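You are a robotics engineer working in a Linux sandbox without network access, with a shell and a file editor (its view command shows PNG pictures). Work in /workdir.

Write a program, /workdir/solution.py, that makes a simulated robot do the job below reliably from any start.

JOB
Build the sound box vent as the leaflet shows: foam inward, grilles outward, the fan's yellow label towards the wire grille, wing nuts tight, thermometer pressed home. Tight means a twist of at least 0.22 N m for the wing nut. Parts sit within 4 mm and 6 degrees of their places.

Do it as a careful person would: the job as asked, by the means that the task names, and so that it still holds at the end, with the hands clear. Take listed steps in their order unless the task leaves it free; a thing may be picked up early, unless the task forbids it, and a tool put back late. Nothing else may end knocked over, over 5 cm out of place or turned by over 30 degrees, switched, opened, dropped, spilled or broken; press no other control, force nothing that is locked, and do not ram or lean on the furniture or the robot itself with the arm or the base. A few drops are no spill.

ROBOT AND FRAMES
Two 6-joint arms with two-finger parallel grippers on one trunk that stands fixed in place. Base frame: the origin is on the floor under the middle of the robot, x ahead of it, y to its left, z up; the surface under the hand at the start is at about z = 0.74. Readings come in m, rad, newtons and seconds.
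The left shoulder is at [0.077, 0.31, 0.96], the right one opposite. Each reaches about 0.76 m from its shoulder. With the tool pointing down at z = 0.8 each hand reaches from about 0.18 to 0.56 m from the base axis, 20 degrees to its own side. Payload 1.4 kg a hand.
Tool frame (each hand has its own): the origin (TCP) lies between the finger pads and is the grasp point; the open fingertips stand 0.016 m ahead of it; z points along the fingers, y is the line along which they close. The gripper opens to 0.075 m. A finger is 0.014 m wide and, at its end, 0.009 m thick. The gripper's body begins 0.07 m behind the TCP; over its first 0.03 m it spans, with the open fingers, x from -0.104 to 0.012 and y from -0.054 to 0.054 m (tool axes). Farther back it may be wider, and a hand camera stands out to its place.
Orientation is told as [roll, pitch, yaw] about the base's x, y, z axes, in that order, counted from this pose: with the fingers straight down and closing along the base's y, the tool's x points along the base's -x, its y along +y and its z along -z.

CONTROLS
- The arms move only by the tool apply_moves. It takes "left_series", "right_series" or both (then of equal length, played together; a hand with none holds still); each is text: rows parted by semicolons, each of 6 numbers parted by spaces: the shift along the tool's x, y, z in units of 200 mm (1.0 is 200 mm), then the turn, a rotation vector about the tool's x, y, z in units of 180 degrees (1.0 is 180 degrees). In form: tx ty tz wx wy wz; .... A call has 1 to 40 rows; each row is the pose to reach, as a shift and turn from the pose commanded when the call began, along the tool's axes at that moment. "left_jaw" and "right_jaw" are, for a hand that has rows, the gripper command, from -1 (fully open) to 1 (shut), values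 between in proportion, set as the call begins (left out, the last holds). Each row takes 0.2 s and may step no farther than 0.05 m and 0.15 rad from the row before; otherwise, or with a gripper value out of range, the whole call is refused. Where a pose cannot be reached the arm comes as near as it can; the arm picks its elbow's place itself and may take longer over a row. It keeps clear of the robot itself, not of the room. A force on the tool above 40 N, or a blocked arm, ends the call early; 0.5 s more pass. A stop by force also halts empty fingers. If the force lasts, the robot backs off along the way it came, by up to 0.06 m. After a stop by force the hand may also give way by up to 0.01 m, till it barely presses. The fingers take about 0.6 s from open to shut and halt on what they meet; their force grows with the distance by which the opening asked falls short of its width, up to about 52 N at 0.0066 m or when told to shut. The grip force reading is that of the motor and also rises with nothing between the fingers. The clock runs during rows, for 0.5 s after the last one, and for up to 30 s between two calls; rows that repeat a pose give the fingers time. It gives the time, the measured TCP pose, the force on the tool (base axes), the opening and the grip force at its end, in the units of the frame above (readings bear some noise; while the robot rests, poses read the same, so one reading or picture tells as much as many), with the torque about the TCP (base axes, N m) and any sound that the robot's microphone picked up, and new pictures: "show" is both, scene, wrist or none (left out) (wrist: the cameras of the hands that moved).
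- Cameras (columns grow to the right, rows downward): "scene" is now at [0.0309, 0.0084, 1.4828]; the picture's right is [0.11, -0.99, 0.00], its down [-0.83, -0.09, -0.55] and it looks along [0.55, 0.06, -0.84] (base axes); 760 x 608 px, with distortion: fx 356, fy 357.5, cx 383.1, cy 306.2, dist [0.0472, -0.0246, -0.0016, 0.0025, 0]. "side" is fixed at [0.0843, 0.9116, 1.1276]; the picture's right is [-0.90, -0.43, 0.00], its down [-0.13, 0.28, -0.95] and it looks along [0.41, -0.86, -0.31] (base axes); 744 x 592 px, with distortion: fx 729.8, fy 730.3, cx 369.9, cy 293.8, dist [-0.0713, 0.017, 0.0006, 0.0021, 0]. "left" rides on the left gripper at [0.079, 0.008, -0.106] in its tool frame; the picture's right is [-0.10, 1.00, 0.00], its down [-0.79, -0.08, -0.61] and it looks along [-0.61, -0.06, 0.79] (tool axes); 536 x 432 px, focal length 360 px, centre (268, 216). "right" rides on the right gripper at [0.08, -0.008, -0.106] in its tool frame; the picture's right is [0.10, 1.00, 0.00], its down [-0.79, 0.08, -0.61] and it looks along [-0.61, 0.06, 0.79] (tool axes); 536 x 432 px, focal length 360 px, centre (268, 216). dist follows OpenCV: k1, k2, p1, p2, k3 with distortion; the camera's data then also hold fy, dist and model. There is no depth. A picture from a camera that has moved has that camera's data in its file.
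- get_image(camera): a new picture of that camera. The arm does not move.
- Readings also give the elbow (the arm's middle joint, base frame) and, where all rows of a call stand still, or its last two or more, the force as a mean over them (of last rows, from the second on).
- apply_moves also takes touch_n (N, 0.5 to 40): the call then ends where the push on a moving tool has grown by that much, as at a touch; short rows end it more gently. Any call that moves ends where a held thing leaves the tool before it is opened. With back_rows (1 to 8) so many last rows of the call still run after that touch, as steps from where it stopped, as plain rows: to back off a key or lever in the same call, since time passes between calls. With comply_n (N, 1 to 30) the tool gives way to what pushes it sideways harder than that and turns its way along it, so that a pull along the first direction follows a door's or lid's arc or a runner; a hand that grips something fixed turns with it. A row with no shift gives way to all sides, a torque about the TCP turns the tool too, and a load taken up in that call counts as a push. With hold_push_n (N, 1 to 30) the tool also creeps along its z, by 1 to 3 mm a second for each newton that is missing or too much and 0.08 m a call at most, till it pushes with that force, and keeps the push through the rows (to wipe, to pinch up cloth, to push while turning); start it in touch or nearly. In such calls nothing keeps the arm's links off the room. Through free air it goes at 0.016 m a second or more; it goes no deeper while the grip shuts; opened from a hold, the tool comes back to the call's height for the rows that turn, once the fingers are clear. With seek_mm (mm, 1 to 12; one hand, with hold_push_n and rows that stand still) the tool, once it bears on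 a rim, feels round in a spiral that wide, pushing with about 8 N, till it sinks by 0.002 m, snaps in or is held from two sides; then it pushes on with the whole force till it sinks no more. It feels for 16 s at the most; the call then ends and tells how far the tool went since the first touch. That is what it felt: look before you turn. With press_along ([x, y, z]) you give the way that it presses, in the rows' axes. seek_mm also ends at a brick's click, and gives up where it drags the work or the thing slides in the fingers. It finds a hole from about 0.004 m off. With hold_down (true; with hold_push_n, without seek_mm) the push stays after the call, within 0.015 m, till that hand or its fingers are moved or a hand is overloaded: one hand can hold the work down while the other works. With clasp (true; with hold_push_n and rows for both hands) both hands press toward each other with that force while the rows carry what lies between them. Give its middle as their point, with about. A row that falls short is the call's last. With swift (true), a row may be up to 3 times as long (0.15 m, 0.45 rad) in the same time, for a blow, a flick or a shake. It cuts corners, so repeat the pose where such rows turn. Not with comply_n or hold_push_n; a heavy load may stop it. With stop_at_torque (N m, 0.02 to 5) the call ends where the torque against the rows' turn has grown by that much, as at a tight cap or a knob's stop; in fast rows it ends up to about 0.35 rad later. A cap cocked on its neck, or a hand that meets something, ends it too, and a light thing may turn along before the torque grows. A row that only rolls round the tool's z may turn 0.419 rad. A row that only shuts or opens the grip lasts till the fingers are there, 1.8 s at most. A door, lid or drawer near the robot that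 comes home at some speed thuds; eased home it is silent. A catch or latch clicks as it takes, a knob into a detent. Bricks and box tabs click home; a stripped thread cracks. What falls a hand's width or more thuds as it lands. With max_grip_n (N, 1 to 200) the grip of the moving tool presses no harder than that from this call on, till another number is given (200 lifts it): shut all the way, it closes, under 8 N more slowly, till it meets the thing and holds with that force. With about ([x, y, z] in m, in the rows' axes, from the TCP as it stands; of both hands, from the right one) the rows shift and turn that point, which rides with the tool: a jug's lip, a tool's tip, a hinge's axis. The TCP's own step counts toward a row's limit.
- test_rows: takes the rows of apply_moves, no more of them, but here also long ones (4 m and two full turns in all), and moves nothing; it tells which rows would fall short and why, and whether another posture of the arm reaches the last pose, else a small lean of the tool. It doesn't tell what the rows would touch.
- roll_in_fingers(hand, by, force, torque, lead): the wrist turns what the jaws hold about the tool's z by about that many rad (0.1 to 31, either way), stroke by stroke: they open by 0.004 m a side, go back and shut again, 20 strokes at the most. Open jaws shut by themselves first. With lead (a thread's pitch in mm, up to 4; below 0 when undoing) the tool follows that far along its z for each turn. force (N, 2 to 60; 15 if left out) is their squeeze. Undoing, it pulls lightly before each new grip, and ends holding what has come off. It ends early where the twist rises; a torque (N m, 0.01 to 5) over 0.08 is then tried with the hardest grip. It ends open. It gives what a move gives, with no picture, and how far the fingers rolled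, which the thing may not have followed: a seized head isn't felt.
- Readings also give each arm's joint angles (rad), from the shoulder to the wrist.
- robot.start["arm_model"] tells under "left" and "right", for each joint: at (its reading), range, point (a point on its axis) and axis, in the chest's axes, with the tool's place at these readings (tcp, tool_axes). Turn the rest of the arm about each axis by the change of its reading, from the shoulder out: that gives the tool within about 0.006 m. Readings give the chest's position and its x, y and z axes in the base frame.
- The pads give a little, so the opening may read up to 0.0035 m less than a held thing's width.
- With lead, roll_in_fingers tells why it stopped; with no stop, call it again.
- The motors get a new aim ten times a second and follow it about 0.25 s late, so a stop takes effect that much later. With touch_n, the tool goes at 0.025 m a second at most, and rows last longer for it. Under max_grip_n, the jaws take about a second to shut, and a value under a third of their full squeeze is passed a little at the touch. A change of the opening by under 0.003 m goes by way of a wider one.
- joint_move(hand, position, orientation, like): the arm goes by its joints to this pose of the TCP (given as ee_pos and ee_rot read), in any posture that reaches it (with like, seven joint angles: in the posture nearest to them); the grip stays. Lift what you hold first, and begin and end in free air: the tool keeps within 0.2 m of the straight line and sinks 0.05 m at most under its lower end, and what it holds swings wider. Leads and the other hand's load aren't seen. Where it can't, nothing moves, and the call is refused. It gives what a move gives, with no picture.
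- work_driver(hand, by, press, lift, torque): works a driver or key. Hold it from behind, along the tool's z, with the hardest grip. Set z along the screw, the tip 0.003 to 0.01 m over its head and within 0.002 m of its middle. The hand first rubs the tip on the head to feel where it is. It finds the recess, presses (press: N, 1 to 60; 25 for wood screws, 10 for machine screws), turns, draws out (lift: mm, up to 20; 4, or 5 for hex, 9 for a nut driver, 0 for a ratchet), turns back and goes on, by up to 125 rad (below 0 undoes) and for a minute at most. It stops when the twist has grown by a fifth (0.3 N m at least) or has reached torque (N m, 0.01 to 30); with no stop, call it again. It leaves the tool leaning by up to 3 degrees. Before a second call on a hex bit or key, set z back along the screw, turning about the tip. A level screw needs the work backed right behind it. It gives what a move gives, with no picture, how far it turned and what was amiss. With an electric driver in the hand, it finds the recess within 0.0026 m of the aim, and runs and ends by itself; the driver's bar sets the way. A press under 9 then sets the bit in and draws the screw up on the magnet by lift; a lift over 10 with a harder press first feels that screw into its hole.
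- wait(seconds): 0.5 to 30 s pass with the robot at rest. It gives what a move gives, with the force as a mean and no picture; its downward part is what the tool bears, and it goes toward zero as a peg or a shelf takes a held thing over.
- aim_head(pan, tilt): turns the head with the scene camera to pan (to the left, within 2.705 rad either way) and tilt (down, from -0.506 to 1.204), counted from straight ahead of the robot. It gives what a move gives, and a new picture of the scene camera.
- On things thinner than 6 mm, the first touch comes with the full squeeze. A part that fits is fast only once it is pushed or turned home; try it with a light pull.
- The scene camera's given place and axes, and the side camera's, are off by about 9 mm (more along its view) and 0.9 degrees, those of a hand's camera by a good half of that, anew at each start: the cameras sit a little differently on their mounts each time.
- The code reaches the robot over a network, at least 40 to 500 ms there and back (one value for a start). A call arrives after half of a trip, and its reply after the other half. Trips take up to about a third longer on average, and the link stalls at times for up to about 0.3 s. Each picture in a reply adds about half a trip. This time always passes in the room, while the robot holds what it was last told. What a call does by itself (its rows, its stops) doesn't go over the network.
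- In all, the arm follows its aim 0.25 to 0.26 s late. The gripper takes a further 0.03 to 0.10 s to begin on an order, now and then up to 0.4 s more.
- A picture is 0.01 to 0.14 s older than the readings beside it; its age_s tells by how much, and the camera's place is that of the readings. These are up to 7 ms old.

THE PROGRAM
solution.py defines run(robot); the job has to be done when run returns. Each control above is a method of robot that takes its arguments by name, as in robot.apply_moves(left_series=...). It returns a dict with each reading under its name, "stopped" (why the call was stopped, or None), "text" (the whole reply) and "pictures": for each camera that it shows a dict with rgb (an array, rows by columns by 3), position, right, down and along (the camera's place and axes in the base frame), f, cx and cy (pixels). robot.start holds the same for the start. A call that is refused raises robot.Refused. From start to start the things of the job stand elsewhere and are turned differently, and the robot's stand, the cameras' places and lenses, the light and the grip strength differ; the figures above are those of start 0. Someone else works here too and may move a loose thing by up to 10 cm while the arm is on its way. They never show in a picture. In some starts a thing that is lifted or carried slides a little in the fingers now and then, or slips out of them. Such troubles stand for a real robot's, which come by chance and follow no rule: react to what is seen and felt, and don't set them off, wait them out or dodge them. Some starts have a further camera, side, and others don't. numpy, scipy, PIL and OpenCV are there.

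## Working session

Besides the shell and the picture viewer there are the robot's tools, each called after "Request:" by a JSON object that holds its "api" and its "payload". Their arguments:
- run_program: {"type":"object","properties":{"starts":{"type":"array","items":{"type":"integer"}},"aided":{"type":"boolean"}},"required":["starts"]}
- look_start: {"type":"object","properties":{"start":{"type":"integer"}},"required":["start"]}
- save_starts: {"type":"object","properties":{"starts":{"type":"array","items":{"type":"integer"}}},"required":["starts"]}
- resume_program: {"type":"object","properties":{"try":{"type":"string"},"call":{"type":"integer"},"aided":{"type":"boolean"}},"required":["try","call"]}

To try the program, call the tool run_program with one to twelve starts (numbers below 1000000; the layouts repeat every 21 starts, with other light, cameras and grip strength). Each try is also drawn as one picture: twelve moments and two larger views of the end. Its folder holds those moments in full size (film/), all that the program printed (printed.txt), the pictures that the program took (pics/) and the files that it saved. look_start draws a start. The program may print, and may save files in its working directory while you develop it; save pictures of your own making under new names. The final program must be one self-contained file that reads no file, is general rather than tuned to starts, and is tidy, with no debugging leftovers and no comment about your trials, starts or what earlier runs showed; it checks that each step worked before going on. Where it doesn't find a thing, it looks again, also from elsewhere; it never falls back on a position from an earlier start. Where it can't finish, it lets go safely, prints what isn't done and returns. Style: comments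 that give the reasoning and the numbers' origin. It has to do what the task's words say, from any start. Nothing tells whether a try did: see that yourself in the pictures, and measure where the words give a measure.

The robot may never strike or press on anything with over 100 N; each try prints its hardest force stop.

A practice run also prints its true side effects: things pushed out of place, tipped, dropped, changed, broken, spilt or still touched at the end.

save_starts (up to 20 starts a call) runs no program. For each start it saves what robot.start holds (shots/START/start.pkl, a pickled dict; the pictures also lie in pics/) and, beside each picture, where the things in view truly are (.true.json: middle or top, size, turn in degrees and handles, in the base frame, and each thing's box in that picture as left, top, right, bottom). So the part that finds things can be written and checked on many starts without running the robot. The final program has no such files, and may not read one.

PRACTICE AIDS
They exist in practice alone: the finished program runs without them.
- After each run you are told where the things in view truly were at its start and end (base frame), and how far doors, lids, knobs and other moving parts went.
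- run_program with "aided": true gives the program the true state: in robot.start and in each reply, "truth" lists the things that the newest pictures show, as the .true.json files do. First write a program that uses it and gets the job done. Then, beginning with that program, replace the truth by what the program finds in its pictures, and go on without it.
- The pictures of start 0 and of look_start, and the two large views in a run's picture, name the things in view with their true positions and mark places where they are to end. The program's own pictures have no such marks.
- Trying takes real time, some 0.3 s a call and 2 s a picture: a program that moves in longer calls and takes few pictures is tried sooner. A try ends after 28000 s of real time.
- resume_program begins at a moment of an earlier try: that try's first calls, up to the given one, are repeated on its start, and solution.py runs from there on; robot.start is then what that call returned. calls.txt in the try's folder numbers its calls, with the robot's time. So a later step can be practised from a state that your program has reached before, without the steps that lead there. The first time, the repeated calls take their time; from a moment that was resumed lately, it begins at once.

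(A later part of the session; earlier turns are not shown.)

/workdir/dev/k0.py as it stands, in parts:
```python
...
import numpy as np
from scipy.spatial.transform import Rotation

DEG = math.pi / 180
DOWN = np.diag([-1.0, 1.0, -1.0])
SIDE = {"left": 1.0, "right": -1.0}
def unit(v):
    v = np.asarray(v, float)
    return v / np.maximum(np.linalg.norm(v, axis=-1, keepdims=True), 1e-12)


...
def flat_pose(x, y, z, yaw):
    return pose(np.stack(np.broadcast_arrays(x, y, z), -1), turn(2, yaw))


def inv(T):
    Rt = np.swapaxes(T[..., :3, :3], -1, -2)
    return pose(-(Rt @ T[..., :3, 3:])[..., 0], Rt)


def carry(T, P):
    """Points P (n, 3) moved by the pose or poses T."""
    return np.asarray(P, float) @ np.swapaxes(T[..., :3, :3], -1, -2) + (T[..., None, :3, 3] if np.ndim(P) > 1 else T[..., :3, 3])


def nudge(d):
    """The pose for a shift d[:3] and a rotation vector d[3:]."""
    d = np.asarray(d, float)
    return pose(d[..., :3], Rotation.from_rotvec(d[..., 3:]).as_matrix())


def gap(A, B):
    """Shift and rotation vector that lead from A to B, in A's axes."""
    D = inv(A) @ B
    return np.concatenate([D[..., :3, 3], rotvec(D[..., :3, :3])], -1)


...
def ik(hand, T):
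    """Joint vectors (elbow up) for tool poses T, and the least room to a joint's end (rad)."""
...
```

View /workdir/start0/pics/000_scene.png

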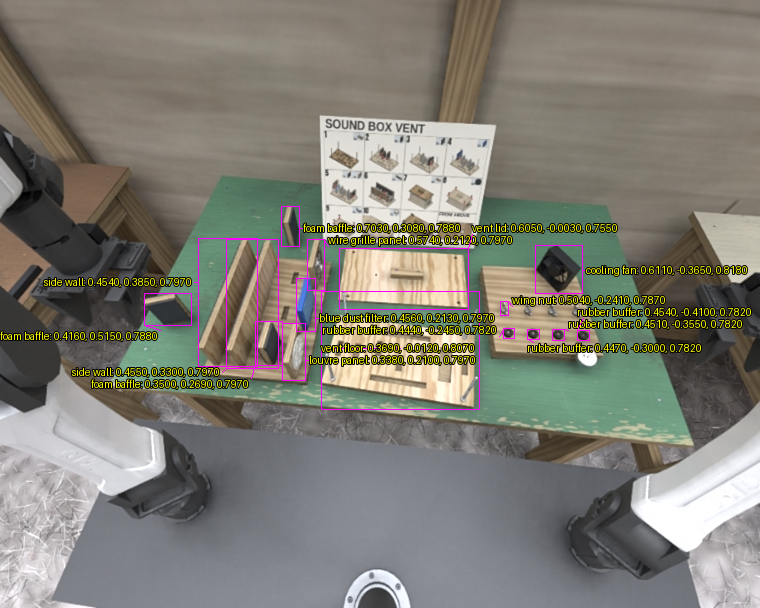

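```bash
cd /workdir && ls runs/007_start4 runs/007_start4/pics runs/006_start3/pics runs/005_start0/pics && cat dev/e3.py && cat dev/mont.py && cat shots/0/pics/000_scene.true.json | head -c 1500
```

```text
runs/005_start0/pics:
000_left.json
000_left.png
000_right.json
000_right.png
000_scene.json
000_scene.png
000_side.json
000_side.png
142_right.json
142_right.png
143_right.json
143_right.png
144_right.json
144_right.png
145_right.json
145_right.png
147_right.json
147_right.png
148_right.json
148_right.png
149_right.json
149_right.png
151_right.json
151_right.png
152_right.json
152_right.png
153_right.json
153_right.png
155_right.json
155_right.png
156_right.json
156_right.png
157_right.json
157_right.png
158_right.json
158_right.png
159_right.json
159_right.png
161_right.json
161_right.png
162_right.json
162_right.png
163_right.json
163_right.png
167_left.json
167_left.png
168_left.json
168_left.png
169_left.json
169_left.png
170_left.json
170_left.png
171_left.json
171_left.png
173_left.json
173_left.png
174_left.json
174_left.png
175_left.json
175_left.png
176_left.json
176_left.png
178_left.json
178_left.png
179_left.json
179_left.png

runs/006_start3/pics:
000_left.json
000_left.png
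000_right.json
000_right.png
000_scene.json
000_scene.png
000_side.json
000_side.png
003_scene.json
003_scene.png
004_left.json
004_left.png
005_left.json
005_left.png
006_left.json
006_left.png
008_left.json
008_left.png
009_left.json
009_left.png
011_left.json
011_left.png
012_left.json
012_left.png
014_left.json
014_left.png
015_left.json
015_left.png
016_left.json
016_left.png
018_left.json
018_left.png
019_left.json
019_left.png
020_left.json
020_left.png
022_left.json
022_left.png
023_left.json
023_left.png
025_left.json
025_left.png
026_left.json
026_left.png
027_left.json
027_left.png
029_left.json
029_left.png
030_left.json
030_left.png
031_left.json
031_left.png
033_left.json
033_left.png
034_left.json
034_left.png
035_left.json
035_left.png
037_left.json
037_left.png
040_right.json
040_right.png
041_right.json
041_right.png
042_right.json
042_right.png
044_right.json
044_right.png
045_right.json
045_right.png
047_right.json
047_right.png
048_right.json
048_right.png
050_right.json
050_right.png
051_right.json
051_right.png
052_right.json
052_right.png
054_right.json
054_right.png
055_right.json
055_right.png
057_right.json
057_right.png
058_right.json
058_right.png
059_right.json
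059_right.png
061_right.json
061_right.png
062_right.json
062_right.png
064_right.json
064_right.png
065_right.json
065_right.png
067_right.json
067_right.png
068_right.json
068_right.png
070_right.json
070_right.png
071_right.json
071_right.png
073_right.json
073_right.png
074_right.json
074_right.png

runs/007_start4:
calls.txt
film
film.png
log.pkl
out.txt
pics
printed.txt
solution.py

runs/007_start4/pics:
000_left.json
000_left.png
000_right.json
000_right.png
000_scene.json
000_scene.png
000_side.json
000_side.png
003_right.json
003_right.png
006_right.json
006_right.png
007_right.json
007_right.png
012_right.json
012_right.png
013_right.json
013_right.png
015_right.json
015_right.png
018_right.json
018_right.png
021_right.json
021_right.png
023_left.json
023_left.png
024_left.json
024_left.png
026_left.json
026_left.png
027_left.json
027_left.png
028_left.json
028_left.png
030_right.json
030_right.png
031_left.json
031_left.png
032_right.json
032_right.png
035_left.json
035_left.png
039_left.json
039_left.png
041_left.json
041_left.png
043_left.json
043_left.png
044_left.json
044_left.png
045_left.json
045_left.png
047_left.json
047_left.png
048_right.json
048_right.png
049_left.json
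049_left.png
051_right.json
051_right.png
053_left.json
053_left.png
057_left.json
057_left.png
059_left.json
059_left.png
060_left.json
060_left.png
061_left.json
061_left.png
063_left.json
063_left.png
064_left.json
064_left.png
065_right.json
065_right.png
066_left.json
066_left.png
068_right.json
068_right.png
069_left.json
069_left.png
073_left.json
073_left.png
074_left.json
074_left.png
075_left.json
075_left.png
077_left.json
077_left.png
078_left.json
078_left.png
079_left.json
079_left.png
081_right.json
081_right.png
082_left.json
082_left.png
083_right.json
083_right.png
084_left.json
084_left.png
088_left.json
088_left.png
def run(robot):
    b = Bot(robot)
    rng = np.random.default_rng(1)
    F = [t for t in robot.start['truth'] if t['name'] == 'vent floor'][0]['centre']
    for h in SIDE: b.jm(h, tool_pose([.27, .45 * SIDE[h], 1.0], -.2))
    b.call('get_image', camera='scene')
    for h in SIDE:
        s = SIDE[h]
        for jaw in (1, 0, -1):
            b.go(h, tool_pose([.3, .5 * s, 1.0], -.1), jaw=jaw, hold=4, show='wrist')
        n = 0
        while n < 22:
            R = tool_pose([0, 0, 0], rng.uniform(-50, 15) * DEG, (-25 * s + rng.uniform(-100, 100)) * DEG, rng.uniform(-25, 25) * DEG)[:3, :3]
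            aim = np.array([F[0], F[1] + rng.uniform(-.05, .05), .758])
            cam = aim - R @ unit([-.42, 0, .9]) * rng.uniform(.27, .4)
            T = pose(cam - R @ [.079, 0, -.106], R)
            if ik(h, T)[1] < .08 or T[2, 3] < .92 or cam[2] < .96 or T[0, 3] < .25 or cam[0] < .2: continue
            b.go(h, T, hold=1, show='wrist'); n += 1
        b.go(h, tool_pose([.27, .45 * s, 1.0], -.2))
    b.save()
import sys,cv2,numpy as np
# usage: mont.py out scale cols files...
out,sc,cols=sys.argv[1],float(sys.argv[2]),int(sys.argv[3])
ims=[]
for f in sys.argv[4:]:
    rot=f.endswith(':r'); f=f[:-2] if rot else f
    im=cv2.imread(f)
    if rot: im=im[::-1,::-1].copy()
    im=cv2.resize(im,None,fx=sc,fy=sc,interpolation=cv2.INTER_CUBIC if sc>1 else cv2.INTER_AREA)
    cv2.putText(im,f.split('/')[-1][:-4],(4,14),0,.5,(0,255,255),1)
    ims.append(im)
H=max(i.shape[0] for i in ims);W=max(i.shape[1] for i in ims)
rows=(len(ims)+cols-1)//cols
o=np.zeros((rows*H,min(cols,len(ims))*W,3),np.uint8)
for k,i in enumerate(ims): o[k//cols*H:k//cols*H+i.shape[0],k%cols*W:k%cols*W+i.shape[1]]=i
cv2.imwrite(out,o)
{"time_s": 0.0, "things": [{"name": "vent floor", "centre": [0.369, -0.012, 0.807], "size": [0.32, 0.17, 0.134], "yaw": -93.0, "tilt": 0, "foot_top_z": [0.74, 0.874], "box": [321, 291, 479, 409]}, {"name": "side wall", "centre": [0.454, 0.385, 0.797], "size": [0.292, 0.016, 0.096], "yaw": 1.0, "tilt": 0, "foot_top_z": [0.749, 0.845], "box": [198, 238, 257, 366]}, {"name": "side wall", "centre": [0.455, 0.33, 0.797], "size": [0.292, 0.016, 0.096], "yaw": 1.0, "tilt": 0, "foot_top_z": [0.749, 0.845], "box": [226, 239, 278, 368]}, {"name": "foam baffle", "centre": [0.35, 0.269, 0.797], "size": [0.06, 0.021, 0.096], "yaw": 1.0, "tilt": 0, "foot_top_z": [0.749, 0.845], "box":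 [255, 321, 282, 365]}, {"name": "foam baffle", "centre": [0.703, 0.308, 0.788], "size": [0.06, 0.021, 0.096], "yaw": 3.0, "tilt": 0, "foot_top_z": [0.74, 0.836], "box": [281, 206, 299, 246]}, {"name": "foam baffle", "centre": [0.416, 0.515, 0.788], "size": [0.06, 0.021, 0.096], "yaw": -68.0, "tilt": 0, "foot_top_z": [0.74, 0.836], "box": [144, 293, 191, 325]}, {"name": "louvre panel", "centre": [0.338, 0.21, 0.797], "size": [0.088, 0.015, 0.096], "yaw": 1.0, "tilt": 0, "foot_top_z": [0.749, 0.845], "box": [282, 323, 305, 380]}, {"name": "wire grille panel", "centre": [0.574, 0.212, 0.797], "size": [0.088, 0.015, 0.096], "yaw": 1.0, "tilt": 0, "foot_top_z": [0.749, 0.845], "box": [307, 239, 324, 290]}, {"name": "blue dust filter", "centre": [0.456, 0.213, 0.797], "size": [0.088, 0.012, 0.096], "yaw": 1.0, "til
```

```bash
cd /workdir && P=runs/006_start3/pics; python dev/mont.py tmp/a.png 1 3 $P/008_left.png:r $P/014_left.png:r $P/022_left.png:r $P/044_right.png:r $P/052_right.png:r $P/061_right.png:r; P=runs/007_start4/pics; python dev/mont.py tmp/b.png 1 3 $P/024_left.png:r $P/028_left.png:r $P/030_right.png:r $P/043_left.png:r $P/047_left.png:r $P/064_left.png:r
```

```text
(no output)
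```

View /workdir/tmp/a.png

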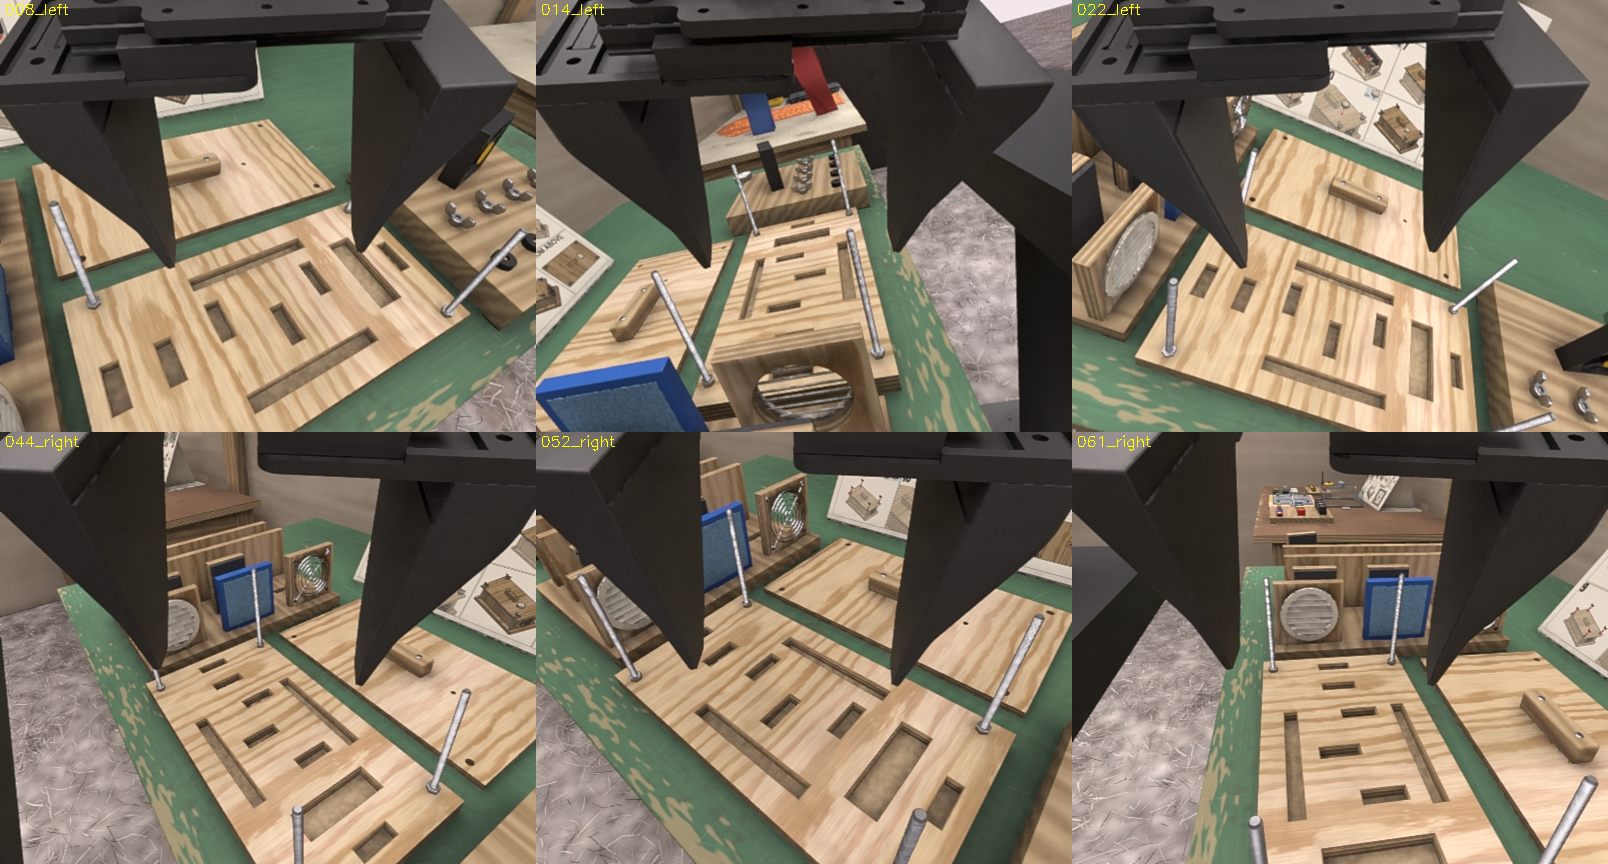

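View /workdir/tmp/b.png

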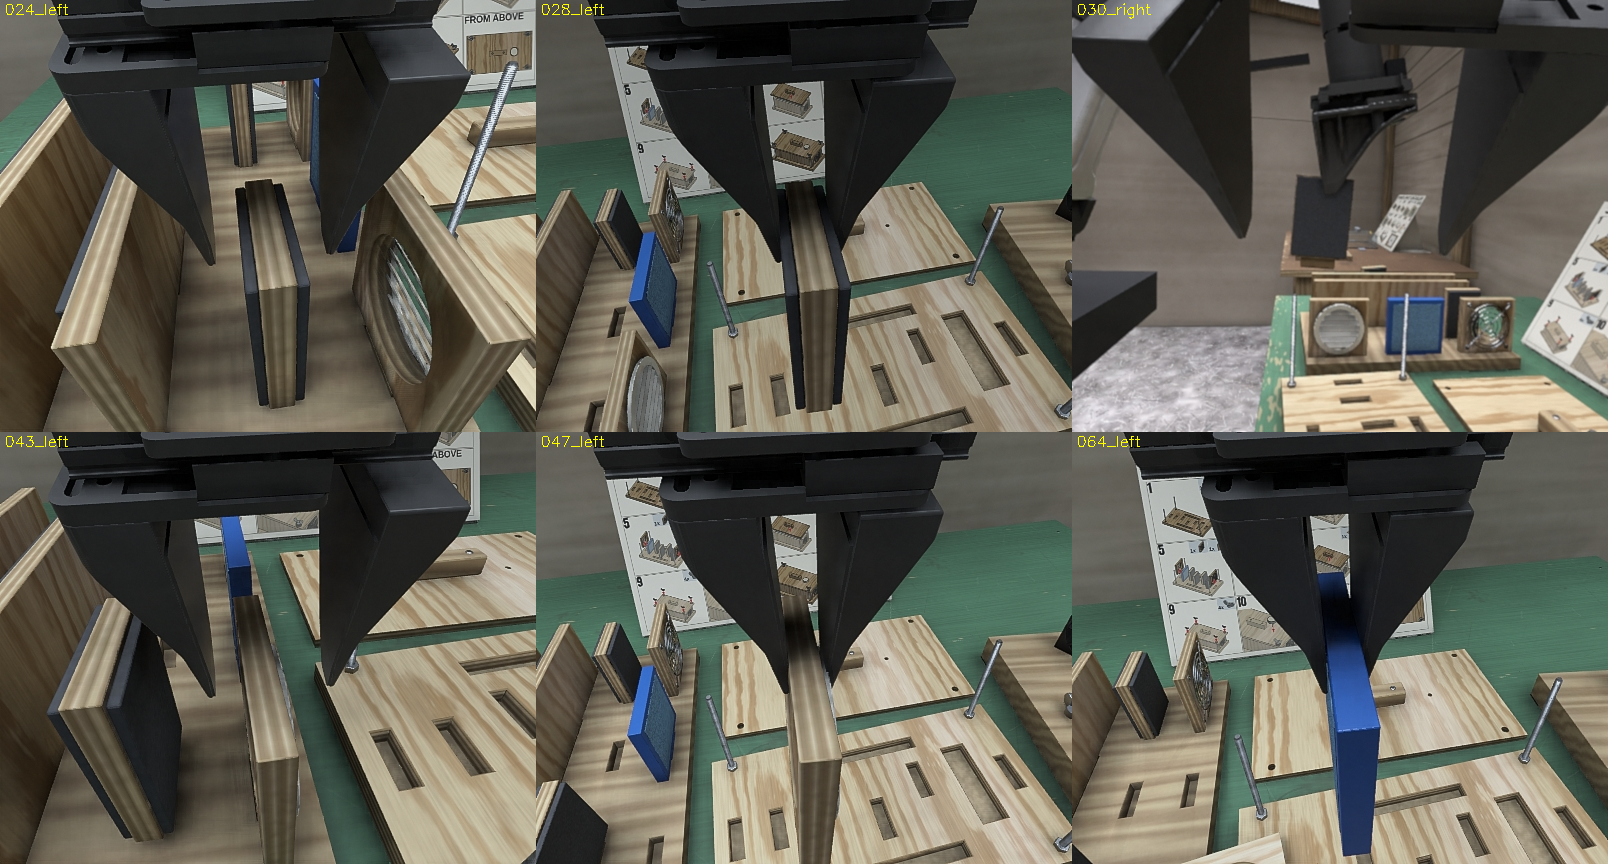

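```bash
cd /workdir && cat > tmp/col.py <<'E'
import pickle,numpy as np,cv2,glob
def feat(rgb):
    L=np.log(cv2.GaussianBlur(rgb.astype(np.float32),(0,0),1)+8)
    return L.mean(2),L[...,0]-L[...,1],L[...,2]-L[...,1]
def stats(rgb,wrist):
    v,a,b=feat(rgb)
    g=(a<-.2)&(b<-.05)
    w=(a>.08)&(b<-.15)&(v>np.log(120))
    s=''
    for m in (g,w):
        s+=' n%5d v%3.0f a%5.2f b%5.2f |'%(m.sum(),np.exp(np.median(v[m])),np.median(a[m]),np.median(b[m])) if m.sum()>200 else ' '*29+'|'
    if wrist:
        m=np.zeros_like(g); m[400:430,240:300]=1
        s+=' grip v%3.0f a%5.2f b%5.2f'%(np.exp(np.median(v[m])),np.median(a[m]),np.median(b[m]))
    return s
for st in range(0,40,3):
    S=pickle.load(open(f'shots/{st}/start.pkl','rb'))
    for c in('scene','left'):
        print(st,c.ljust(5),stats(S['pictures'][c]['rgb'],c!='scene'))
L=pickle.load(open('runs/006_start3/log.pkl','rb'))
for n,k,o in L[8:20]:
    for c,p in o.get('pictures',{}).items(): print(c,stats(p['rgb'],True))
print({k:v for k,v in S['pictures']['scene'].items() if k!='rgb'})
print({k:v for k,v in S['pictures']['left'].items() if k!='rgb'})
print([k for k in S])
E
python tmp/col.py
```

```text
0 scene  n50506 v124 a-0.31 b-0.18 | n27000 v171 a 0.11 b-0.19 |
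0 left   n60649 v117 a-0.30 b-0.18 | n16882 v159 a 0.11 b-0.20 | grip v 47 a 0.01 b-0.00
3 scene  n24108 v115 a-0.25 b-0.23 | n25635 v159 a 0.16 b-0.23 |
3 left   n19823 v107 a-0.24 b-0.21 | n76641 v180 a 0.16 b-0.22 | grip v 58 a 0.05 b-0.01
6 scene  n39081 v110 a-0.32 b-0.14 | n11099 v160 a 0.12 b-0.16 |
6 left   n33565 v121 a-0.29 b-0.17 | n10988 v177 a 0.12 b-0.19 | grip v 55 a-0.05 b-0.09
9 scene  n38823 v113 a-0.28 b-0.24 | n23793 v169 a 0.12 b-0.25 |
9 left   n40295 v143 a-0.22 b-0.24 | n24838 v174 a 0.16 b-0.26 | grip v 53 a 0.06 b-0.05
12 scene  n46271 v124 a-0.26 b-0.24 | n32950 v171 a 0.14 b-0.23 |
12 left   n27136 v136 a-0.22 b-0.25 | n12750 v145 a 0.17 b-0.26 | grip v 61 a 0.08 b-0.07
15 scene  n38123 v118 a-0.27 b-0.18 | n28752 v176 a 0.13 b-0.19 |
15 left   n56948 v129 a-0.30 b-0.14 | n20657 v161 a 0.10 b-0.17 | grip v 51 a-0.07 b-0.07
18 scene  n39951 v145 a-0.27 b-0.16 | n23239 v166 a 0.14 b-0.18 |
18 left   n39482 v136 a-0.25 b-0.21 | n12299 v156 a 0.14 b-0.23 | grip v 47 a 0.03 b-0.04
21 scene  n45120 v127 a-0.25 b-0.23 | n43096 v159 a 0.14 b-0.22 |
21 left   n57485 v150 a-0.25 b-0.17 | n20414 v168 a 0.15 b-0.20 | grip v 64 a 0.05 b 0.00
24 scene  n35778 v103 a-0.31 b-0.20 | n23303 v151 a 0.11 b-0.21 |
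24 left   n23087 v106 a-0.29 b-0.20 | n69959 v177 a 0.12 b-0.21 | grip v 64 a 0.01 b-0.02
27 scene  n39215 v107 a-0.35 b-0.19 | n21324 v136 a 0.10 b-0.21 |
27 left   n34861 v118 a-0.28 b-0.21 | n13259 v173 a 0.14 b-0.21 | grip v101 a 0.04 b-0.11
30 scene  n41159 v124 a-0.30 b-0.24 | n30328 v180 a 0.11 b-0.25 |
30 left   n60259 v123 a-0.28 b-0.23 | n19912 v160 a 0.13 b-0.24 | grip v 48 a 0.02 b-0.04
33 scene  n41821 v136 a-0.25 b-0.21 | n33696 v165 a 0.15 b-0.22 |
33 left   n35083 v146 a-0.24 b-0.20 | n13664 v161 a 0.15 b-0.22 | grip v 58 a 0.07 b-0.02
36 scene  n27431 v120 a-0.30 b-0.18 | n31052 v168 a 0.12 b-0.19 |
36 left   n49200 v109 a-0.33 b-0.14 | n30136 v168 a 0.11 b-0.17 | grip v 63 a-0.02 b 0.04
39 scene  n30732 v104 a-0.31 b-0.16 | n10705 v154 a 0.11 b-0.17 |
39 left   n27290 v106 a-0.32 b-0.14 | n10856 v162 a 0.10 b-0.18 | grip v 80 a-0.04 b 0.06
left  n16171 v117 a-0.24 b-0.21 | n68995 v193 a 0.15 b-0.22 | grip v 62 a 0.05 b-0.02
left  n28102 v109 a-0.26 b-0.22 | n71241 v182 a 0.16 b-0.22 | grip v 56 a 0.05 b-0.01
left  n18997 v117 a-0.25 b-0.22 | n68986 v189 a 0.15 b-0.22 | grip v 53 a 0.06 b-0.05
left  n15201 v112 a-0.24 b-0.22 | n34146 v176 a 0.15 b-0.22 | grip v 49 a 0.05 b-0.05
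left  n22872 v116 a-0.25 b-0.22 | n56394 v188 a 0.16 b-0.22 | grip v 59 a 0.05 b-0.02
left  n19222 v112 a-0.24 b-0.21 | n67848 v184 a 0.16 b-0.22 | grip v 55 a 0.06 b-0.04
left  n19563 v121 a-0.25 b-0.21 | n66246 v195 a 0.16 b-0.22 | grip v 53 a 0.07 b-0.04
left  n19925 v116 a-0.24 b-0.21 | n70585 v194 a 0.16 b-0.22 | grip v 60 a 0.05 b-0.02
left  n20052 v110 a-0.24 b-0.21 | n84558 v186 a 0.16 b-0.22 | grip v 58 a 0.05 b-0.01
left  n30323 v114 a-0.26 b-0.22 | n69547 v188 a 0.16 b-0.22 | grip v 58 a 0.05 b-0.01
left  n29950 v109 a-0.25 b-0.22 | n56808 v181 a 0.15 b-0.22 | grip v 58 a 0.05 b-0.02
left  n17614 v111 a-0.24 b-0.22 | n68925 v181 a 0.16 b-0.22 | grip v 54 a 0.06 b-0.04
{'position': array([ 0.03  , -0.012 ,  1.4824]), 'right': array([-0.1547, -0.988 ,  0.    ]), 'down': array([-0.8286,  0.1298, -0.5445]), 'along': array([ 0.538 , -0.0842, -0.8387]), 'f': 343.0, 'cx': 383.1, 'cy': 306.2, 'fy': 344.4, 'dist': array([ 0.0472, -0.0246, -0.0016,  0.0025,  0.    ]), 'model': 'radial', 'age_s': 0.021}
{'position': array([0.1913, 0.0485, 1.0633]), 'right': array([1.095e-01, 9.940e-01, 7.000e-04]), 'down': array([ 0.7817, -0.0865,  0.6175]), 'along': array([ 0.6139, -0.067 , -0.7865]), 'f': 360.5, 'cx': 268.0, 'cy': 216.0, 'age_s': 0.027}
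['stopped', 'text', 't', 'left_ee_pos', 'left_ee_rot', 'left_wrist_force', 'left_wrist_torque', 'left_grip_width', 'left_grasp_force', 'left_joint angles', 'left_elbow', 'right_ee_pos', 'right_ee_rot', 'right_wrist_force', 'right_wrist_torque', 'right_grip_width', 'right_grasp_force', 'right_joint angles', 'right_elbow', 'chest position', 'chest axes', 'head pan, tilt', 'pictures', 'arm_model']
```

```bash
cd /workdir && sed -i 's/^from scipy.spatial.transform import Rotation/from scipy.spatial import ConvexHull\nfrom scipy.spatial.transform import Rotation/' dev/k0.py && cat > dev/k1.py <<'E'


# ---------------------------------------------------------------------------------------------
# Shapes: every thing is a few convex solids, each of one material.

GREEN, WOOD, SLOT, DARK, BLUE, METAL, YELLOW, HOLE, OTHER = range(9)
MM = 1e-3


def box(material, x, y, z):
    """A solid between the given limits (mm); a single number is a size about zero."""
    x, y, z = (v if isinstance(v, tuple) else (-v / 2, v / 2) for v in (x, y, z))
    return material, np.array([[a, b, c] for a in x for b in y for c in z], float)


def rod(material, diameter, span, at=(0, 0), axis=2, sides=16):
    """A cylinder along a coordinate axis, as a prism of the same mean width (mm)."""
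    a = (np.arange(sides) + 0.5) * 2 * math.pi / sides
    r = diameter / 2 * (math.pi / sides) / math.sin(math.pi / sides)
    ring = np.stack([at[0] + r * np.cos(a), at[1] + r * np.sin(a)], 1)
    return material, np.vstack([np.insert(ring, axis, s, 1) for s in span])


class Shape:
    def __init__(self, *solids):
        planes, edges, spots, self.first = [], [], [], []
        self.solids = solids
        for material, corners in solids:
            hull = ConvexHull(corners * MM)
            eq = hull.equations
            self.first.append(sum(map(len, planes)))
            planes.append(eq[np.unique(eq.round(5), axis=0, return_index=True)[1]])
            for i, triangle in enumerate(hull.simplices):
                for k, j in enumerate(hull.neighbors[i]):
                    if j > i and eq[i, :3] @ eq[j, :3] < 0.9999:
                        edges.append([*hull.points[np.delete(triangle, k)], eq[i, :3], eq[j, :3]])
        self.material = np.repeat([m for m, _ in solids], [len(p) for p in planes])
        self.planes, self.edges = np.vstack(planes), np.array(edges)
        self.corners = np.vstack([c for _, c in solids]) * MM
        self.centre = (self.corners.min(0) + self.corners.max(0)) / 2
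        self.radius = np.linalg.norm(self.corners - self.centre, axis=1).max()

    def cast(self, origin, rays):
        """How far along each ray the shape is met (inf if not), and on which of its planes."""
        with np.errstate(divide="ignore", invalid="ignore"):
            slope = rays @ self.planes[:, :3].T
            t = -(self.planes[:, :3] @ origin + self.planes[:, 3]) / slope
        entry = np.where(slope < 0, t, -np.inf)
        enter = np.maximum.reduceat(entry, self.first, axis=1)
        leave = np.minimum.reduceat(np.where(slope >= 0, t, np.inf), self.first, axis=1)
        far = np.where((enter < leave) & (enter > 0), enter, np.inf).min(1)
        return far, (entry == far[:, None]).argmax(1)

    def distance(self, points):
        """Distance of points from the shape: below zero inside, and never overstated."""
        return np.maximum.reduceat(points @ self.planes[:, :3].T + self.planes[:, 3], self.first, axis=-1).min(-1)


# ---------------------------------------------------------------------------------------------
# What is believed about the room: a tree of poses with one covariance (a Kalman filter).

def spread(xy, z, tilt, yaw):
    """Standard deviations of a pose, from millimetres and degrees."""
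    return np.array([xy * MM, xy * MM, z * MM, tilt * DEG, tilt * DEG, yaw * DEG])


class Node:
    """A pose: the parent's, times a known part (read), times an estimated part (T)."""

    def __init__(self, world, name, parent=None, T=None, sigma=None, shape=None):
        self.world, self.name, self.shape, self.read = world, name, shape, np.eye(4)
        self.slots = np.arange(6) + len(world.cov)
        world.cov = np.pad(world.cov, (0, 6))
        world.nodes.append(self)
        self.put(parent, np.eye(4) if T is None else T, np.zeros(6) if sigma is None else sigma)

    def put(self, parent, T, sigma):
        self.parent, self.T = parent, np.array(T)
        self.world.cov[self.slots, :] = self.world.cov[:, self.slots] = 0
        self.loosen(sigma)

    def loosen(self, sigma):
        self.world.cov[self.slots, self.slots] += np.square(sigma)

    def hang(self, parent, sigma):
        """Make the node ride with another parent, where it stands now."""
        self.put(parent, inv(parent.pose) @ self.pose if parent else self.pose, sigma)

    @property
    def pose(self):
        return (self.parent.pose if self.parent else np.eye(4)) @ self.read @ self.T

    @property
    def line(self):
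        return [self] + (self.parent.line if self.parent else [])


def soft(x):
    return 0.5 + 0.5 * np.tanh(x / 2)


class Picture:
    """A picture, its camera's node and, for each pixel, how well it suits each material."""

    def __init__(self, data, camera):
        self.camera, self.rgb = camera, cv2.GaussianBlur(data["rgb"].astype(np.float32), (0, 0), 0.6)
        self.f = np.array([data["f"], data.get("fy", data["f"])])
        self.c = np.array([data["cx"], data["cy"]]) - 0.5
        self.dist = np.array(data.get("dist", np.zeros(5)))
        self.size = np.array(self.rgb.shape[1::-1])
        # Ratios of the colour channels tell the materials apart at any brightness; the limits lie
        # midway between the materials' mean ratios, which colour casts shift by about 0.06.
        logs = np.log(self.rgb + 8)
        bright, red, blue = logs.mean(2), logs[..., 0] - logs[..., 1], logs[..., 2] - logs[..., 1]
        suits = np.ones(red.shape + (OTHER + 1,), np.float32)
        suits[..., GREEN] = soft((-red - 0.12) / 0.025) * soft((0.02 - blue) / 0.03)
        suits[..., BLUE] = soft((-red - 0.12) / 0.03) * soft((blue - 0.15) / 0.03)
        suits[..., YELLOW] = soft((-blue - 0.75) / 0.07)
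        suits[..., WOOD] = soft((red - blue - 0.2) / 0.03) * soft((red + 0.02) / 0.025) * (1 - suits[..., YELLOW])
        grey = np.clip(1 - suits[..., [GREEN, BLUE, YELLOW, WOOD]].sum(2), 0, 1)
        suits[..., SLOT] = np.maximum(suits[..., WOOD], grey)
        suits[..., DARK] = np.maximum(grey * soft((math.log(88) - bright) / 0.09), soft((math.log(42) - bright) / 0.09))
        suits[..., METAL] = grey * soft((bright - math.log(72)) / 0.12)
        self.suits = suits

    def pixels(self, points):
        """Pixels of points given in the camera's axes."""
        p = points[..., :2] / np.maximum(points[..., 2:], 1e-3)
        if self.dist.any():
            k1, k2, p1, p2, k3 = self.dist
            x, y = p[..., 0], p[..., 1]
            r2 = np.minimum(x * x + y * y, 2.5)
            k = 1 + r2 * (k1 + r2 * (k2 + r2 * k3))
            p = np.stack([x * k + 2 * p1 * x * y + p2 * (r2 + 2 * x * x),
                          y * k + 2 * p2 * x * y + p1 * (r2 + 2 * y * y)], -1)
        return p * self.f + self.c

    def project(self, points):
        return self.pixels(carry(inv(self.camera.pose), points))

    def rays(self, pixels):
        """Directions (base frame) through pixels, scaled to a depth of one."""
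        p = np.concatenate([(pixels - self.c) / self.f, np.ones(pixels.shape[:-1] + (1,))], -1)
        for _ in range(4 * self.dist.any()):
            p[..., :2] += (pixels - self.pixels(p)) / self.f
        return p @ self.camera.pose[:3, :3].T

    def inside(self, pixels, margin=3):
        return ((pixels > margin) & (pixels < self.size - 1 - margin)).all(-1)

    def suit(self, pixels, material):
        i = np.clip(np.rint(pixels), 0, self.size - 1).astype(int)
        return self.suits[i[..., 1], i[..., 0], material]


class World:
    def __init__(self):
        self.nodes, self.cov = [], np.zeros((0, 0))
        self.random = np.random.default_rng(0)

    def cast(self, origin, rays, without=()):
        """For rays from one point: the depth, node number, material and normal of what they meet."""
        depth, who = np.full(len(rays), np.inf), np.full(len(rays), -1)
        material, normal = np.full(len(rays), OTHER), np.zeros((len(rays), 3))
        ways = unit(rays)
        for number, node in enumerate(self.nodes):
            if node.shape is None or node in without:
                continue
            T, shape = node.pose, node.shape
            middle = carry(T, shape.centre) - origin
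            reach = middle @ middle - shape.radius ** 2
            near = np.flatnonzero(ways @ middle > (math.sqrt(reach) if reach > 0 else -np.inf))
            if len(near):
                far, plane = shape.cast(carry(inv(T), origin), rays[near] @ T[:3, :3])
                hit = far < depth[near]
                near, plane = near[hit], plane[hit]
                depth[near], who[near], material[near] = far[hit], number, shape.material[plane]
                normal[near] = shape.planes[plane, :3] @ T[:3, :3].T
        return depth, who, material, normal

    def outline(self, picture, things, spacing):
        """Points on those edges of the things that the picture should show, and what lies either side."""
        C = picture.camera.pose
        ends, owner = [], []
        for thing in things:
            T, e = thing.pose, thing.shape.edges
            front = np.einsum("ij,ikj->ik", carry(inv(T), C[:3, 3]) - e[:, 0], e[:, 2:]) > 0
            crease = (e[:, 2] * e[:, 3]).sum(1) < 0.6
            e = e[(front[:, 0] != front[:, 1]) | (front.all(1) & crease)]
            ends.append(np.stack([carry(T, e[:, 0]), carry(T, e[:, 1])], 1))
            owner += [self.nodes.index(thing)] * len(e)
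        ends, owner = np.vstack(ends), np.array(owner)
        span = np.linalg.norm(np.diff(picture.project(ends), axis=1)[:, 0], axis=1)
        count = np.clip(np.ceil(span / spacing), 1, 40).astype(int)
        edge = np.repeat(np.arange(len(ends)), count)
        share = (np.arange(len(edge)) - np.repeat(np.cumsum(count) - count, count) + 0.5) / count[edge]
        way = ends[edge, 1] - ends[edge, 0]
        X = ends[edge, 0] + share[:, None] * way
        pixel, depth = picture.project(X), (X - C[:3, 3]) @ C[:3, 2]
        along = unit(picture.project(X + 1e-3 * way) - pixel)
        across = along[:, ::-1] * [1, -1]
        keep = picture.inside(pixel) & (depth > 0.03)
        s = dict(X=X, pixel=pixel, depth=depth, along=along, across=across, edge=edge, owner=owner[edge],
                 length=np.minimum(span / count, spacing)[edge])
        s = {k: v[keep] for k, v in s.items()}
        sides = s["pixel"] + np.array([-0.8, 0.8])[:, None, None] * s["across"]
        rays = picture.rays(sides)
        far, who, material, normal = (v.reshape((2, -1) + v.shape[1:]) for v in self.cast(C[:3, 3], rays.reshape(-1, 3)))
        step = far - s["depth"]
        seen = (step > -0.004 - 0.01 * s["depth"]).all(0) & (who == s["owner"]).any(0)
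        apart = (material[0] != material[1]) | ((normal[0] * normal[1]).sum(1) < 0.6) | (step.max(0) > 0.02)
        s.update(material=material.T, up=normal[..., 2].T)
        return {k: v[seen & apart] for k, v in s.items()}

    def slopes(self, picture, s):
        """How many pixels each outline point moves across its edge for each unknown of the filter."""
        C = picture.camera.pose
        push = np.stack([((picture.project(s["X"] + 1e-5 * e) - s["pixel"]) * s["across"]).sum(1) for e in np.eye(3)], 1) * 1e5
        J = np.zeros((len(push), len(self.cov)))
        rides = {}
        for number in np.unique(s["owner"]):
            for node in self.nodes[number].line:
                rides[node] = rides.get(node, 0) + 1.0 * (s["owner"] == number)
        for node in picture.camera.line:
            rides[node] = rides.get(node, 0) - np.ones(len(push))
        for node, sign in rides.items():
            T = node.pose
            J[:, node.slots] = sign[:, None] * np.hstack([push @ T[:3, :3], np.cross(s["X"] - T[:3, 3], push) @ T[:3, :3]])
        return J

    def shift(self, change):
        for node in self.nodes:
            if change[node.slots].any():
                node.T = node.T @ nudge(change[node.slots])


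# Rough brightness of each material's upper faces; upright faces are about two thirds as bright.
SHADE = np.array([110, 180, 90, 50, 90, 150, 170, 55, 0])


def edge_peaks(picture, s, reach, most=6):
    """The likeliest places (pixels across the edge) and their strengths for each outline point."""
    offsets = np.arange(-2 * reach - 4, 2 * reach + 5) / 2
    line = s["pixel"][:, None] + offsets[:, None] * s["across"][:, None]
    tap = (s["along"] * s["length"][:, None] / 3)[:, None]
    profile = sum(cv2.remap(picture.rgb, (line + k * tap).astype(np.float32), None, cv2.INTER_CUBIC,
                            borderMode=cv2.BORDER_REPLICATE) for k in (-1, 0, 1)) / 3
    rise = (profile[:, 6:-2] - profile[:, 2:-6])
    steep = np.sqrt((rise ** 2).mean(2))
    level = (profile[:, 6:-2] + profile[:, 2:-6]).mean(2) / 2 + 30
    suits = [picture.suit(part, s["material"][:, k, None]) for k, part in enumerate((line[:, :-8], line[:, 8:]))]
    strength = (1 - np.exp(-(steep / level / 0.11) ** 2)) * (0.12 + 0.88 * suits[0]) * (0.12 + 0.88 * suits[1])
    shade = SHADE[s["material"]] * (0.67 + 0.33 * np.clip(s["up"], 0, 1))
    brighter = np.where(shade.min(1) > 0, np.log((shade[:, 1] + 1) / (shade[:, 0] + 1)), 0)
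    wrong_way = rise.mean(2) * brighter[:, None] < 0
    strength *= np.where(wrong_way, np.exp(-(brighter[:, None] / 0.4) ** 2), 1) * picture.inside(line[:, 4:-4], 1)
    a, b, c = steep[:, :-2], steep[:, 1:-1], steep[:, 2:]
    strength = np.where((b >= a) & (b > c), strength[:, 1:-1], 0)
    place = offsets[5:-5] + 0.25 * (a - c) / np.minimum(a - 2 * b + c, -1e-6)
    best = np.argsort(-strength, axis=1)[:, :most]
    strength = np.take_along_axis(strength, best, 1)
    return np.where(strength > 0, np.take_along_axis(place, best, 1), 0), strength


def settle(A, places, strength, weight, z, widths):
    """Climb from the guesses z (whitened unknowns) to the nearest good matches; return them with scores."""
    for width in widths:
        w = strength * np.exp(-0.5 * ((places - (z @ A.T)[..., None]) / width) ** 2)
        total = w.sum(-1)
        trust = total / (total + 0.12) * weight / max(width, 1.0) ** 2
        target = (w * places).sum(-1) / (total + 1e-9)
        H = (A.T * trust[:, None]) @ A + np.eye(A.shape[1])
        z = np.linalg.solve(H, ((trust * target) @ A)[..., None])[..., 0]
    w = (strength * np.exp(-0.5 * ((places - (z @ A.T)[..., None]) / widths[-1]) ** 2)).max(-1)
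    return z, w, trust


def fit(world, picture, things, least=0.0, spacing=7, tries=48):
    """Match the things' edges to the picture and update the belief. Returns the share of the outline
    that was found; if that is under `least`, the belief stays as it was."""
    before = [node.T for node in world.nodes]
    values, vectors = np.linalg.eigh(world.cov)
    L = vectors[:, values > 1e-14] * np.sqrt(values[values > 1e-14])
    state, share = np.zeros(L.shape[1]), 0.0
    for stage in range(3):
        s = world.outline(picture, things, spacing)
        if s["length"].sum() < 30:
            share = 0.0
            break
        # Only the few directions that this picture depends on are searched.
        U, gains, V = np.linalg.svd(world.slopes(picture, s) @ L, full_matrices=False)
        V = V[gains > 0.05 * math.sqrt(len(U)) / 4]
        A = U[:, :len(V)] * gains[:len(V)]
        z0 = V @ state
        sigma = np.sqrt((A ** 2).sum(1).mean())
        reach = int(np.clip(2.5 * sigma + 4, 6, 45 if stage == 0 else 10 if stage == 1 else 6))
        places, strength = edge_peaks(picture, s, reach)
        places = places + (A @ z0)[:, None]
        # Points of one edge share their errors (0.5 px of blur, 0.25 mm of shape), so long edges count less.
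        run = np.bincount(s["edge"], s["length"])[s["edge"]]
        noise = 0.5 ** 2 + (0.25 * MM * picture.f[0] / s["depth"]) ** 2
        worth = s["length"] / np.sqrt(12 * np.maximum(run, 12))
        if stage == 0:
            z = world.random.normal(size=(tries, len(V))) * np.linspace(0, 1.4, tries)[:, None]
            wide = np.geomspace(np.clip(sigma / 2, 1.5, 9), 1.2, 12)
        else:
            z, wide = z0[None], np.geomspace(2.5 if stage == 1 else 1.3, 1.0, 6)
        z, found, trust = settle(A, places, strength, worth / noise, z, wide)
        best = np.argmax(np.log(found + 0.12) @ worth - 0.5 * (z ** 2).sum(1))
        change = V.T @ z[best] - state
        world.shift(L @ change)
        state += change
        share = found[best] @ s["length"] / s["length"].sum()
        world.last = dict(s, found=found[best], off=np.take_along_axis(places - (A @ z[best])[:, None], np.argmax(strength * np.exp(-0.5 * ((places - (A @ z[best])[:, None]) / 1.5) ** 2), 1)[:, None], 1)[:, 0], z=z[best])  # DEV
    if share <= least:
        for node, T in zip(world.nodes, before):
            node.T = T
        return share
    B = L @ V.T
    world.cov -= B @ (np.eye(len(V)) - np.linalg.inv((A.T * trust[best]) @ A + np.eye(len(V)))) @ B.T
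    return share
E
cat > dev/lib.py <<'E'
# loads the pieces into one namespace, plus drawing helpers
import os,pickle,json,glob,sys
for _k in sorted(glob.glob('/workdir/dev/k[0-9].py')): exec(compile(open(_k).read(),_k,'exec'))
np.set_printoptions(suppress=True,linewidth=170,precision=3)
def cam_pose(p): 
    R=np.stack([p['right'],p['down'],p['along']],1); u,_,v=np.linalg.svd(R); return pose(p['position'],u@v)
def read_pose(o,h): return pose(o[h+'_ee_pos'],Rotation.from_euler('xyz',o[h+'_ee_rot']).as_matrix()@DOWN)
def draw(world,pic,things,sc=2,rot=None,col=(0,255,255),im=None):
    if im is None: im=cv2.resize(np.clip(pic.rgb,0,255).astype(np.uint8)[...,::-1],None,fx=sc,fy=sc,interpolation=cv2.INTER_CUBIC)
    s=world.outline(pic,things,3)
    for p in s['pixel']:
        x,y=((p+.5)*sc-.5).round().astype(int); im[y,x]=col
        if sc>=2: im[y,min(x+1,im.shape[1]-1)]=col
    return im
def sheet(ims,cols,out):
    H=max(i.shape[0] for i in ims);W=max(i.shape[1] for i in ims); rows=(len(ims)+cols-1)//cols
    o=np.zeros((rows*H,min(cols,len(ims))*W,3),np.uint8)
    for k,i in enumerate(ims): o[k//cols*H:k//cols*H+i.shape[0],k%cols*W:k%cols*W+i.shape[1]]=i
    cv2.imwrite(out,o)
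def flip(im): return im[::-1,::-1].copy()
E
cat > tmp/c1.py <<'E'
exec(open('/workdir/dev/lib.py').read())
SLOTS=[(-139,0,13,37),(-99.5,0,13,37),(-52,14,13,37),(-2,-14,13,37),(48,14,13,37),(97.5,0,26.5,81),(139,0,13,37),(0,56,121,13),(0,-56,121,13)]
STUDS=[(x,y) for x in(-137.5,137.5) for y in(-73.5,73.5)]
FLOOR=Shape(box(WOOD,320,170,(-18,0)),*[box(SLOT,(x-a/2,x+a/2),(y-b/2,y+b/2),(-1,.02)) for x,y,a,b in SLOTS],*[rod(METAL,6,(0,116),s,sides=8) for s in STUDS])
L=pickle.load(open(sys.argv[1],'rb'))
F=[t for t in L[0][2]['truth'] if t['name']=='vent floor'][0]; print(F)
ims=[];out=[]
for i,(n,k,o) in enumerate(L):
  for h in SIDE:
    if n!='apply_moves' or h not in o.get('pictures',{}) or h+'_jaw' in k: continue
    w=World(); p=o['pictures'][h]; T=read_pose(o,h)
    hand=Node(w,'hand',None,T,spread(8,8,3,3))
    cam=Node(w,'cam',hand,inv(T)@cam_pose(p))
    Node(w,'table',None,pose([.6,0,.74]),None,Shape(box(GREEN,800,1200,(-10,0))))
    Node(w,'body',hand,None,None,Shape(box(OTHER,(-104,12),140,(-100,-68)),*[(OTHER,np.array([[8,36*s,17],[-8,36*s,17],[8,44*s,17],[-8,44*s,17],[10,36*s,-70],[-90,36*s,-70],[10,62*s,-70],[-90,62*s,-70]],float)) for s in(1,-1)]))
    fl=Node(w,'floor',None,flat_pose(F['centre'][0],F['centre'][1],.758,F['yaw']*DEG),None,FLOOR)
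    pic=Picture(p,cam); t=time.time()
    q=fit(w,pic,[fl],tries=200); 
    d=gap(T,hand.pose); print(i,h,'q %.2f'%q,'t %.2f'%(time.time()-t),(d[:3]*1e3).round(1),(d[3:]/DEG).round(2))
    if len(ims)<6: ims.append(flip(draw(w,pic,[fl],1)))
    out.append((i,h,q,ik(h,T)[0],cam.pose,cam.T))
sheet(ims,3,'tmp/a.png')
E
python tmp/c1.py runs/006_start3/log.pkl
```

```text
{'name': 'vent floor', 'centre': [0.385, 0.1, 0.807], 'size': [0.32, 0.17, 0.134], 'yaw': -90.0, 'tilt': 0, 'foot_top_z': [0.74, 0.874]}
7 left q 0.70 t 0.55 [-1.1 -6.  -5.6] [ 0.25 -3.35  6.67]
8 left q 0.70 t 0.41 [-9.5 -2.8 -7.4] [-2.89 -2.09  5.97]
9 left q 0.72 t 0.39 [-2.  -6.  -5.3] [ 0.68 -3.19  6.5 ]
10 left q 0.68 t 0.38 [ -7.2   5.9 -10.7] [-3.61  0.71  6.98]
11 left q 0.57 t 0.39 [ -1.6   3.7 -12.1] [-3.41  0.74  7.75]
12 left q 0.73 t 0.28 [-13.   -2.5 -10. ] [-1.88 -2.46  5.8 ]
13 left q 0.77 t 0.30 [-12.3   2.6  -6.6] [-3.1  -1.06  6.31]
14 left q 0.69 t 0.31 [ -5.1   5.9 -10.4] [-3.5   0.88  7.12]
15 left q 0.77 t 0.39 [-9.4 -6.9 -7.4] [-0.56 -2.85  5.49]
16 left q 0.73 t 0.45 [ 0.7 -5.5 -5.7] [ 1.1  -3.03  6.75]
17 left q 0.76 t 0.37 [ 5.6 -4.6 -7.2] [ 2.56 -2.34  7.11]
18 left q 0.76 t 0.32 [-11.1   6.8 -13.5] [-3.81  0.46  5.51]
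19 left q 0.75 t 0.28 [-10.4   4.6  -8.3] [-3.56 -0.52  6.67]
20 left q 0.61 t 0.31 [ -6.5   5.5 -12.9] [-3.6   0.84  7.45]
21 left q 0.66 t 0.45 [-5.  -5.  -6.7] [-0.63 -3.22  6.25]
22 left q 0.66 t 0.34 [-5.1 -2.  -5.9] [-2.19 -2.88  6.19]
23 left q 0.72 t 0.29 [-9.8 -3.1 -7.5] [-2.07 -2.57  5.23]
24 left q 0.73 t 0.38 [ 12.2  -2.  -10.7] [3.47 0.13 6.87]
25 left q 0.71 t 0.39 [ 9.5 -2.8 -8.9] [ 3.46 -0.83  6.76]
26 left q 0.73 t 0.35 [ 6.3 -3.7 -5.7] [ 2.45 -2.38  6.91]
27 left q 0.66 t 0.43 [-2.5 -2.5 -4.5] [-0.48 -3.05  7.18]
28 left q 0.73 t 0.27 [-12.9  -1.4  -7.7] [-2.37 -1.71  5.56]
33 right q 0.69 t 0.33 [-1.6  0.2  7.1] [ 0.57 -0.22 -2.53]
34 right q 0.66 t 0.39 [ 2.8 -5.   9.5] [-0.5  -1.12 -2.45]
35 right q 0.64 t 0.31 [-1.9 -2.9  6.6] [ 0.86 -0.19 -2.42]
36 right q 0.75 t 0.25 [-5.   0.4  8.1] [ 0.46  0.27 -2.67]
37 right q 0.71 t 0.28 [-7.4 -0.2  7.6] [ 1.21  0.52 -2.16]
38 right q 0.67 t 0.32 [-1.1 -4.3  4.9] [ 1.04 -0.29 -2.43]
39 right q 0.63 t 0.36 [ 1.2 -1.8  9.1] [-0.08 -0.42 -2.51]
40 right q 0.73 t 0.37 [ 4.3 -1.1  9.4] [-0.3  -0.78 -2.7 ]
41 right q 0.71 t 0.28 [-4.6 -2.9  5.6] [ 0.78  0.68 -2.55]
42 right q 0.68 t 0.29 [-5.  -4.4  7.5] [ 0.82  0.58 -2.53]
43 right q 0.62 t 0.33 [-1.5 -6.6  5.7] [ 1.03  0.26 -2.43]
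44 right q 0.68 t 0.37 [ 4.8 -6.7  9.6] [-0.44  0.1  -2.37]
45 right q 0.62 t 0.39 [-1.7 -1.7  6.8] [ 0.82  0.15 -2.62]
46 right q 0.65 t 0.40 [-1.4 -5.8  4.8] [ 1.2  -0.27 -2.26]
47 right q 0.66 t 0.41 [-2.6 -5.7  5.2] [ 0.53  0.53 -2.52]
48 right q 0.71 t 0.38 [ 4.  -4.9  8.3] [-0.92 -0.19 -2.38]
49 right q 0.69 t 0.34 [-0.9 -2.3  8.8] [ 0.34  0.32 -2.23]
50 right q 0.66 t 0.38 [ 4.2 -4.8  8. ] [-0.46 -0.65 -2.9 ]
51 right q 0.69 t 0.39 [-2.2 -1.3  5.5] [ 0.49  0.02 -2.13]
52 right q 0.70 t 0.44 [ 5.  -6.3  9.1] [-1.14 -0.63 -2.66]
53 right q 0.64 t 0.39 [-2.5 -0.6 10.4] [ 0.62  0.05 -1.79]
54 right q 0.72 t 0.33 [ 5.1 -7.3  8.3] [-0.71 -0.24 -2.74]
```

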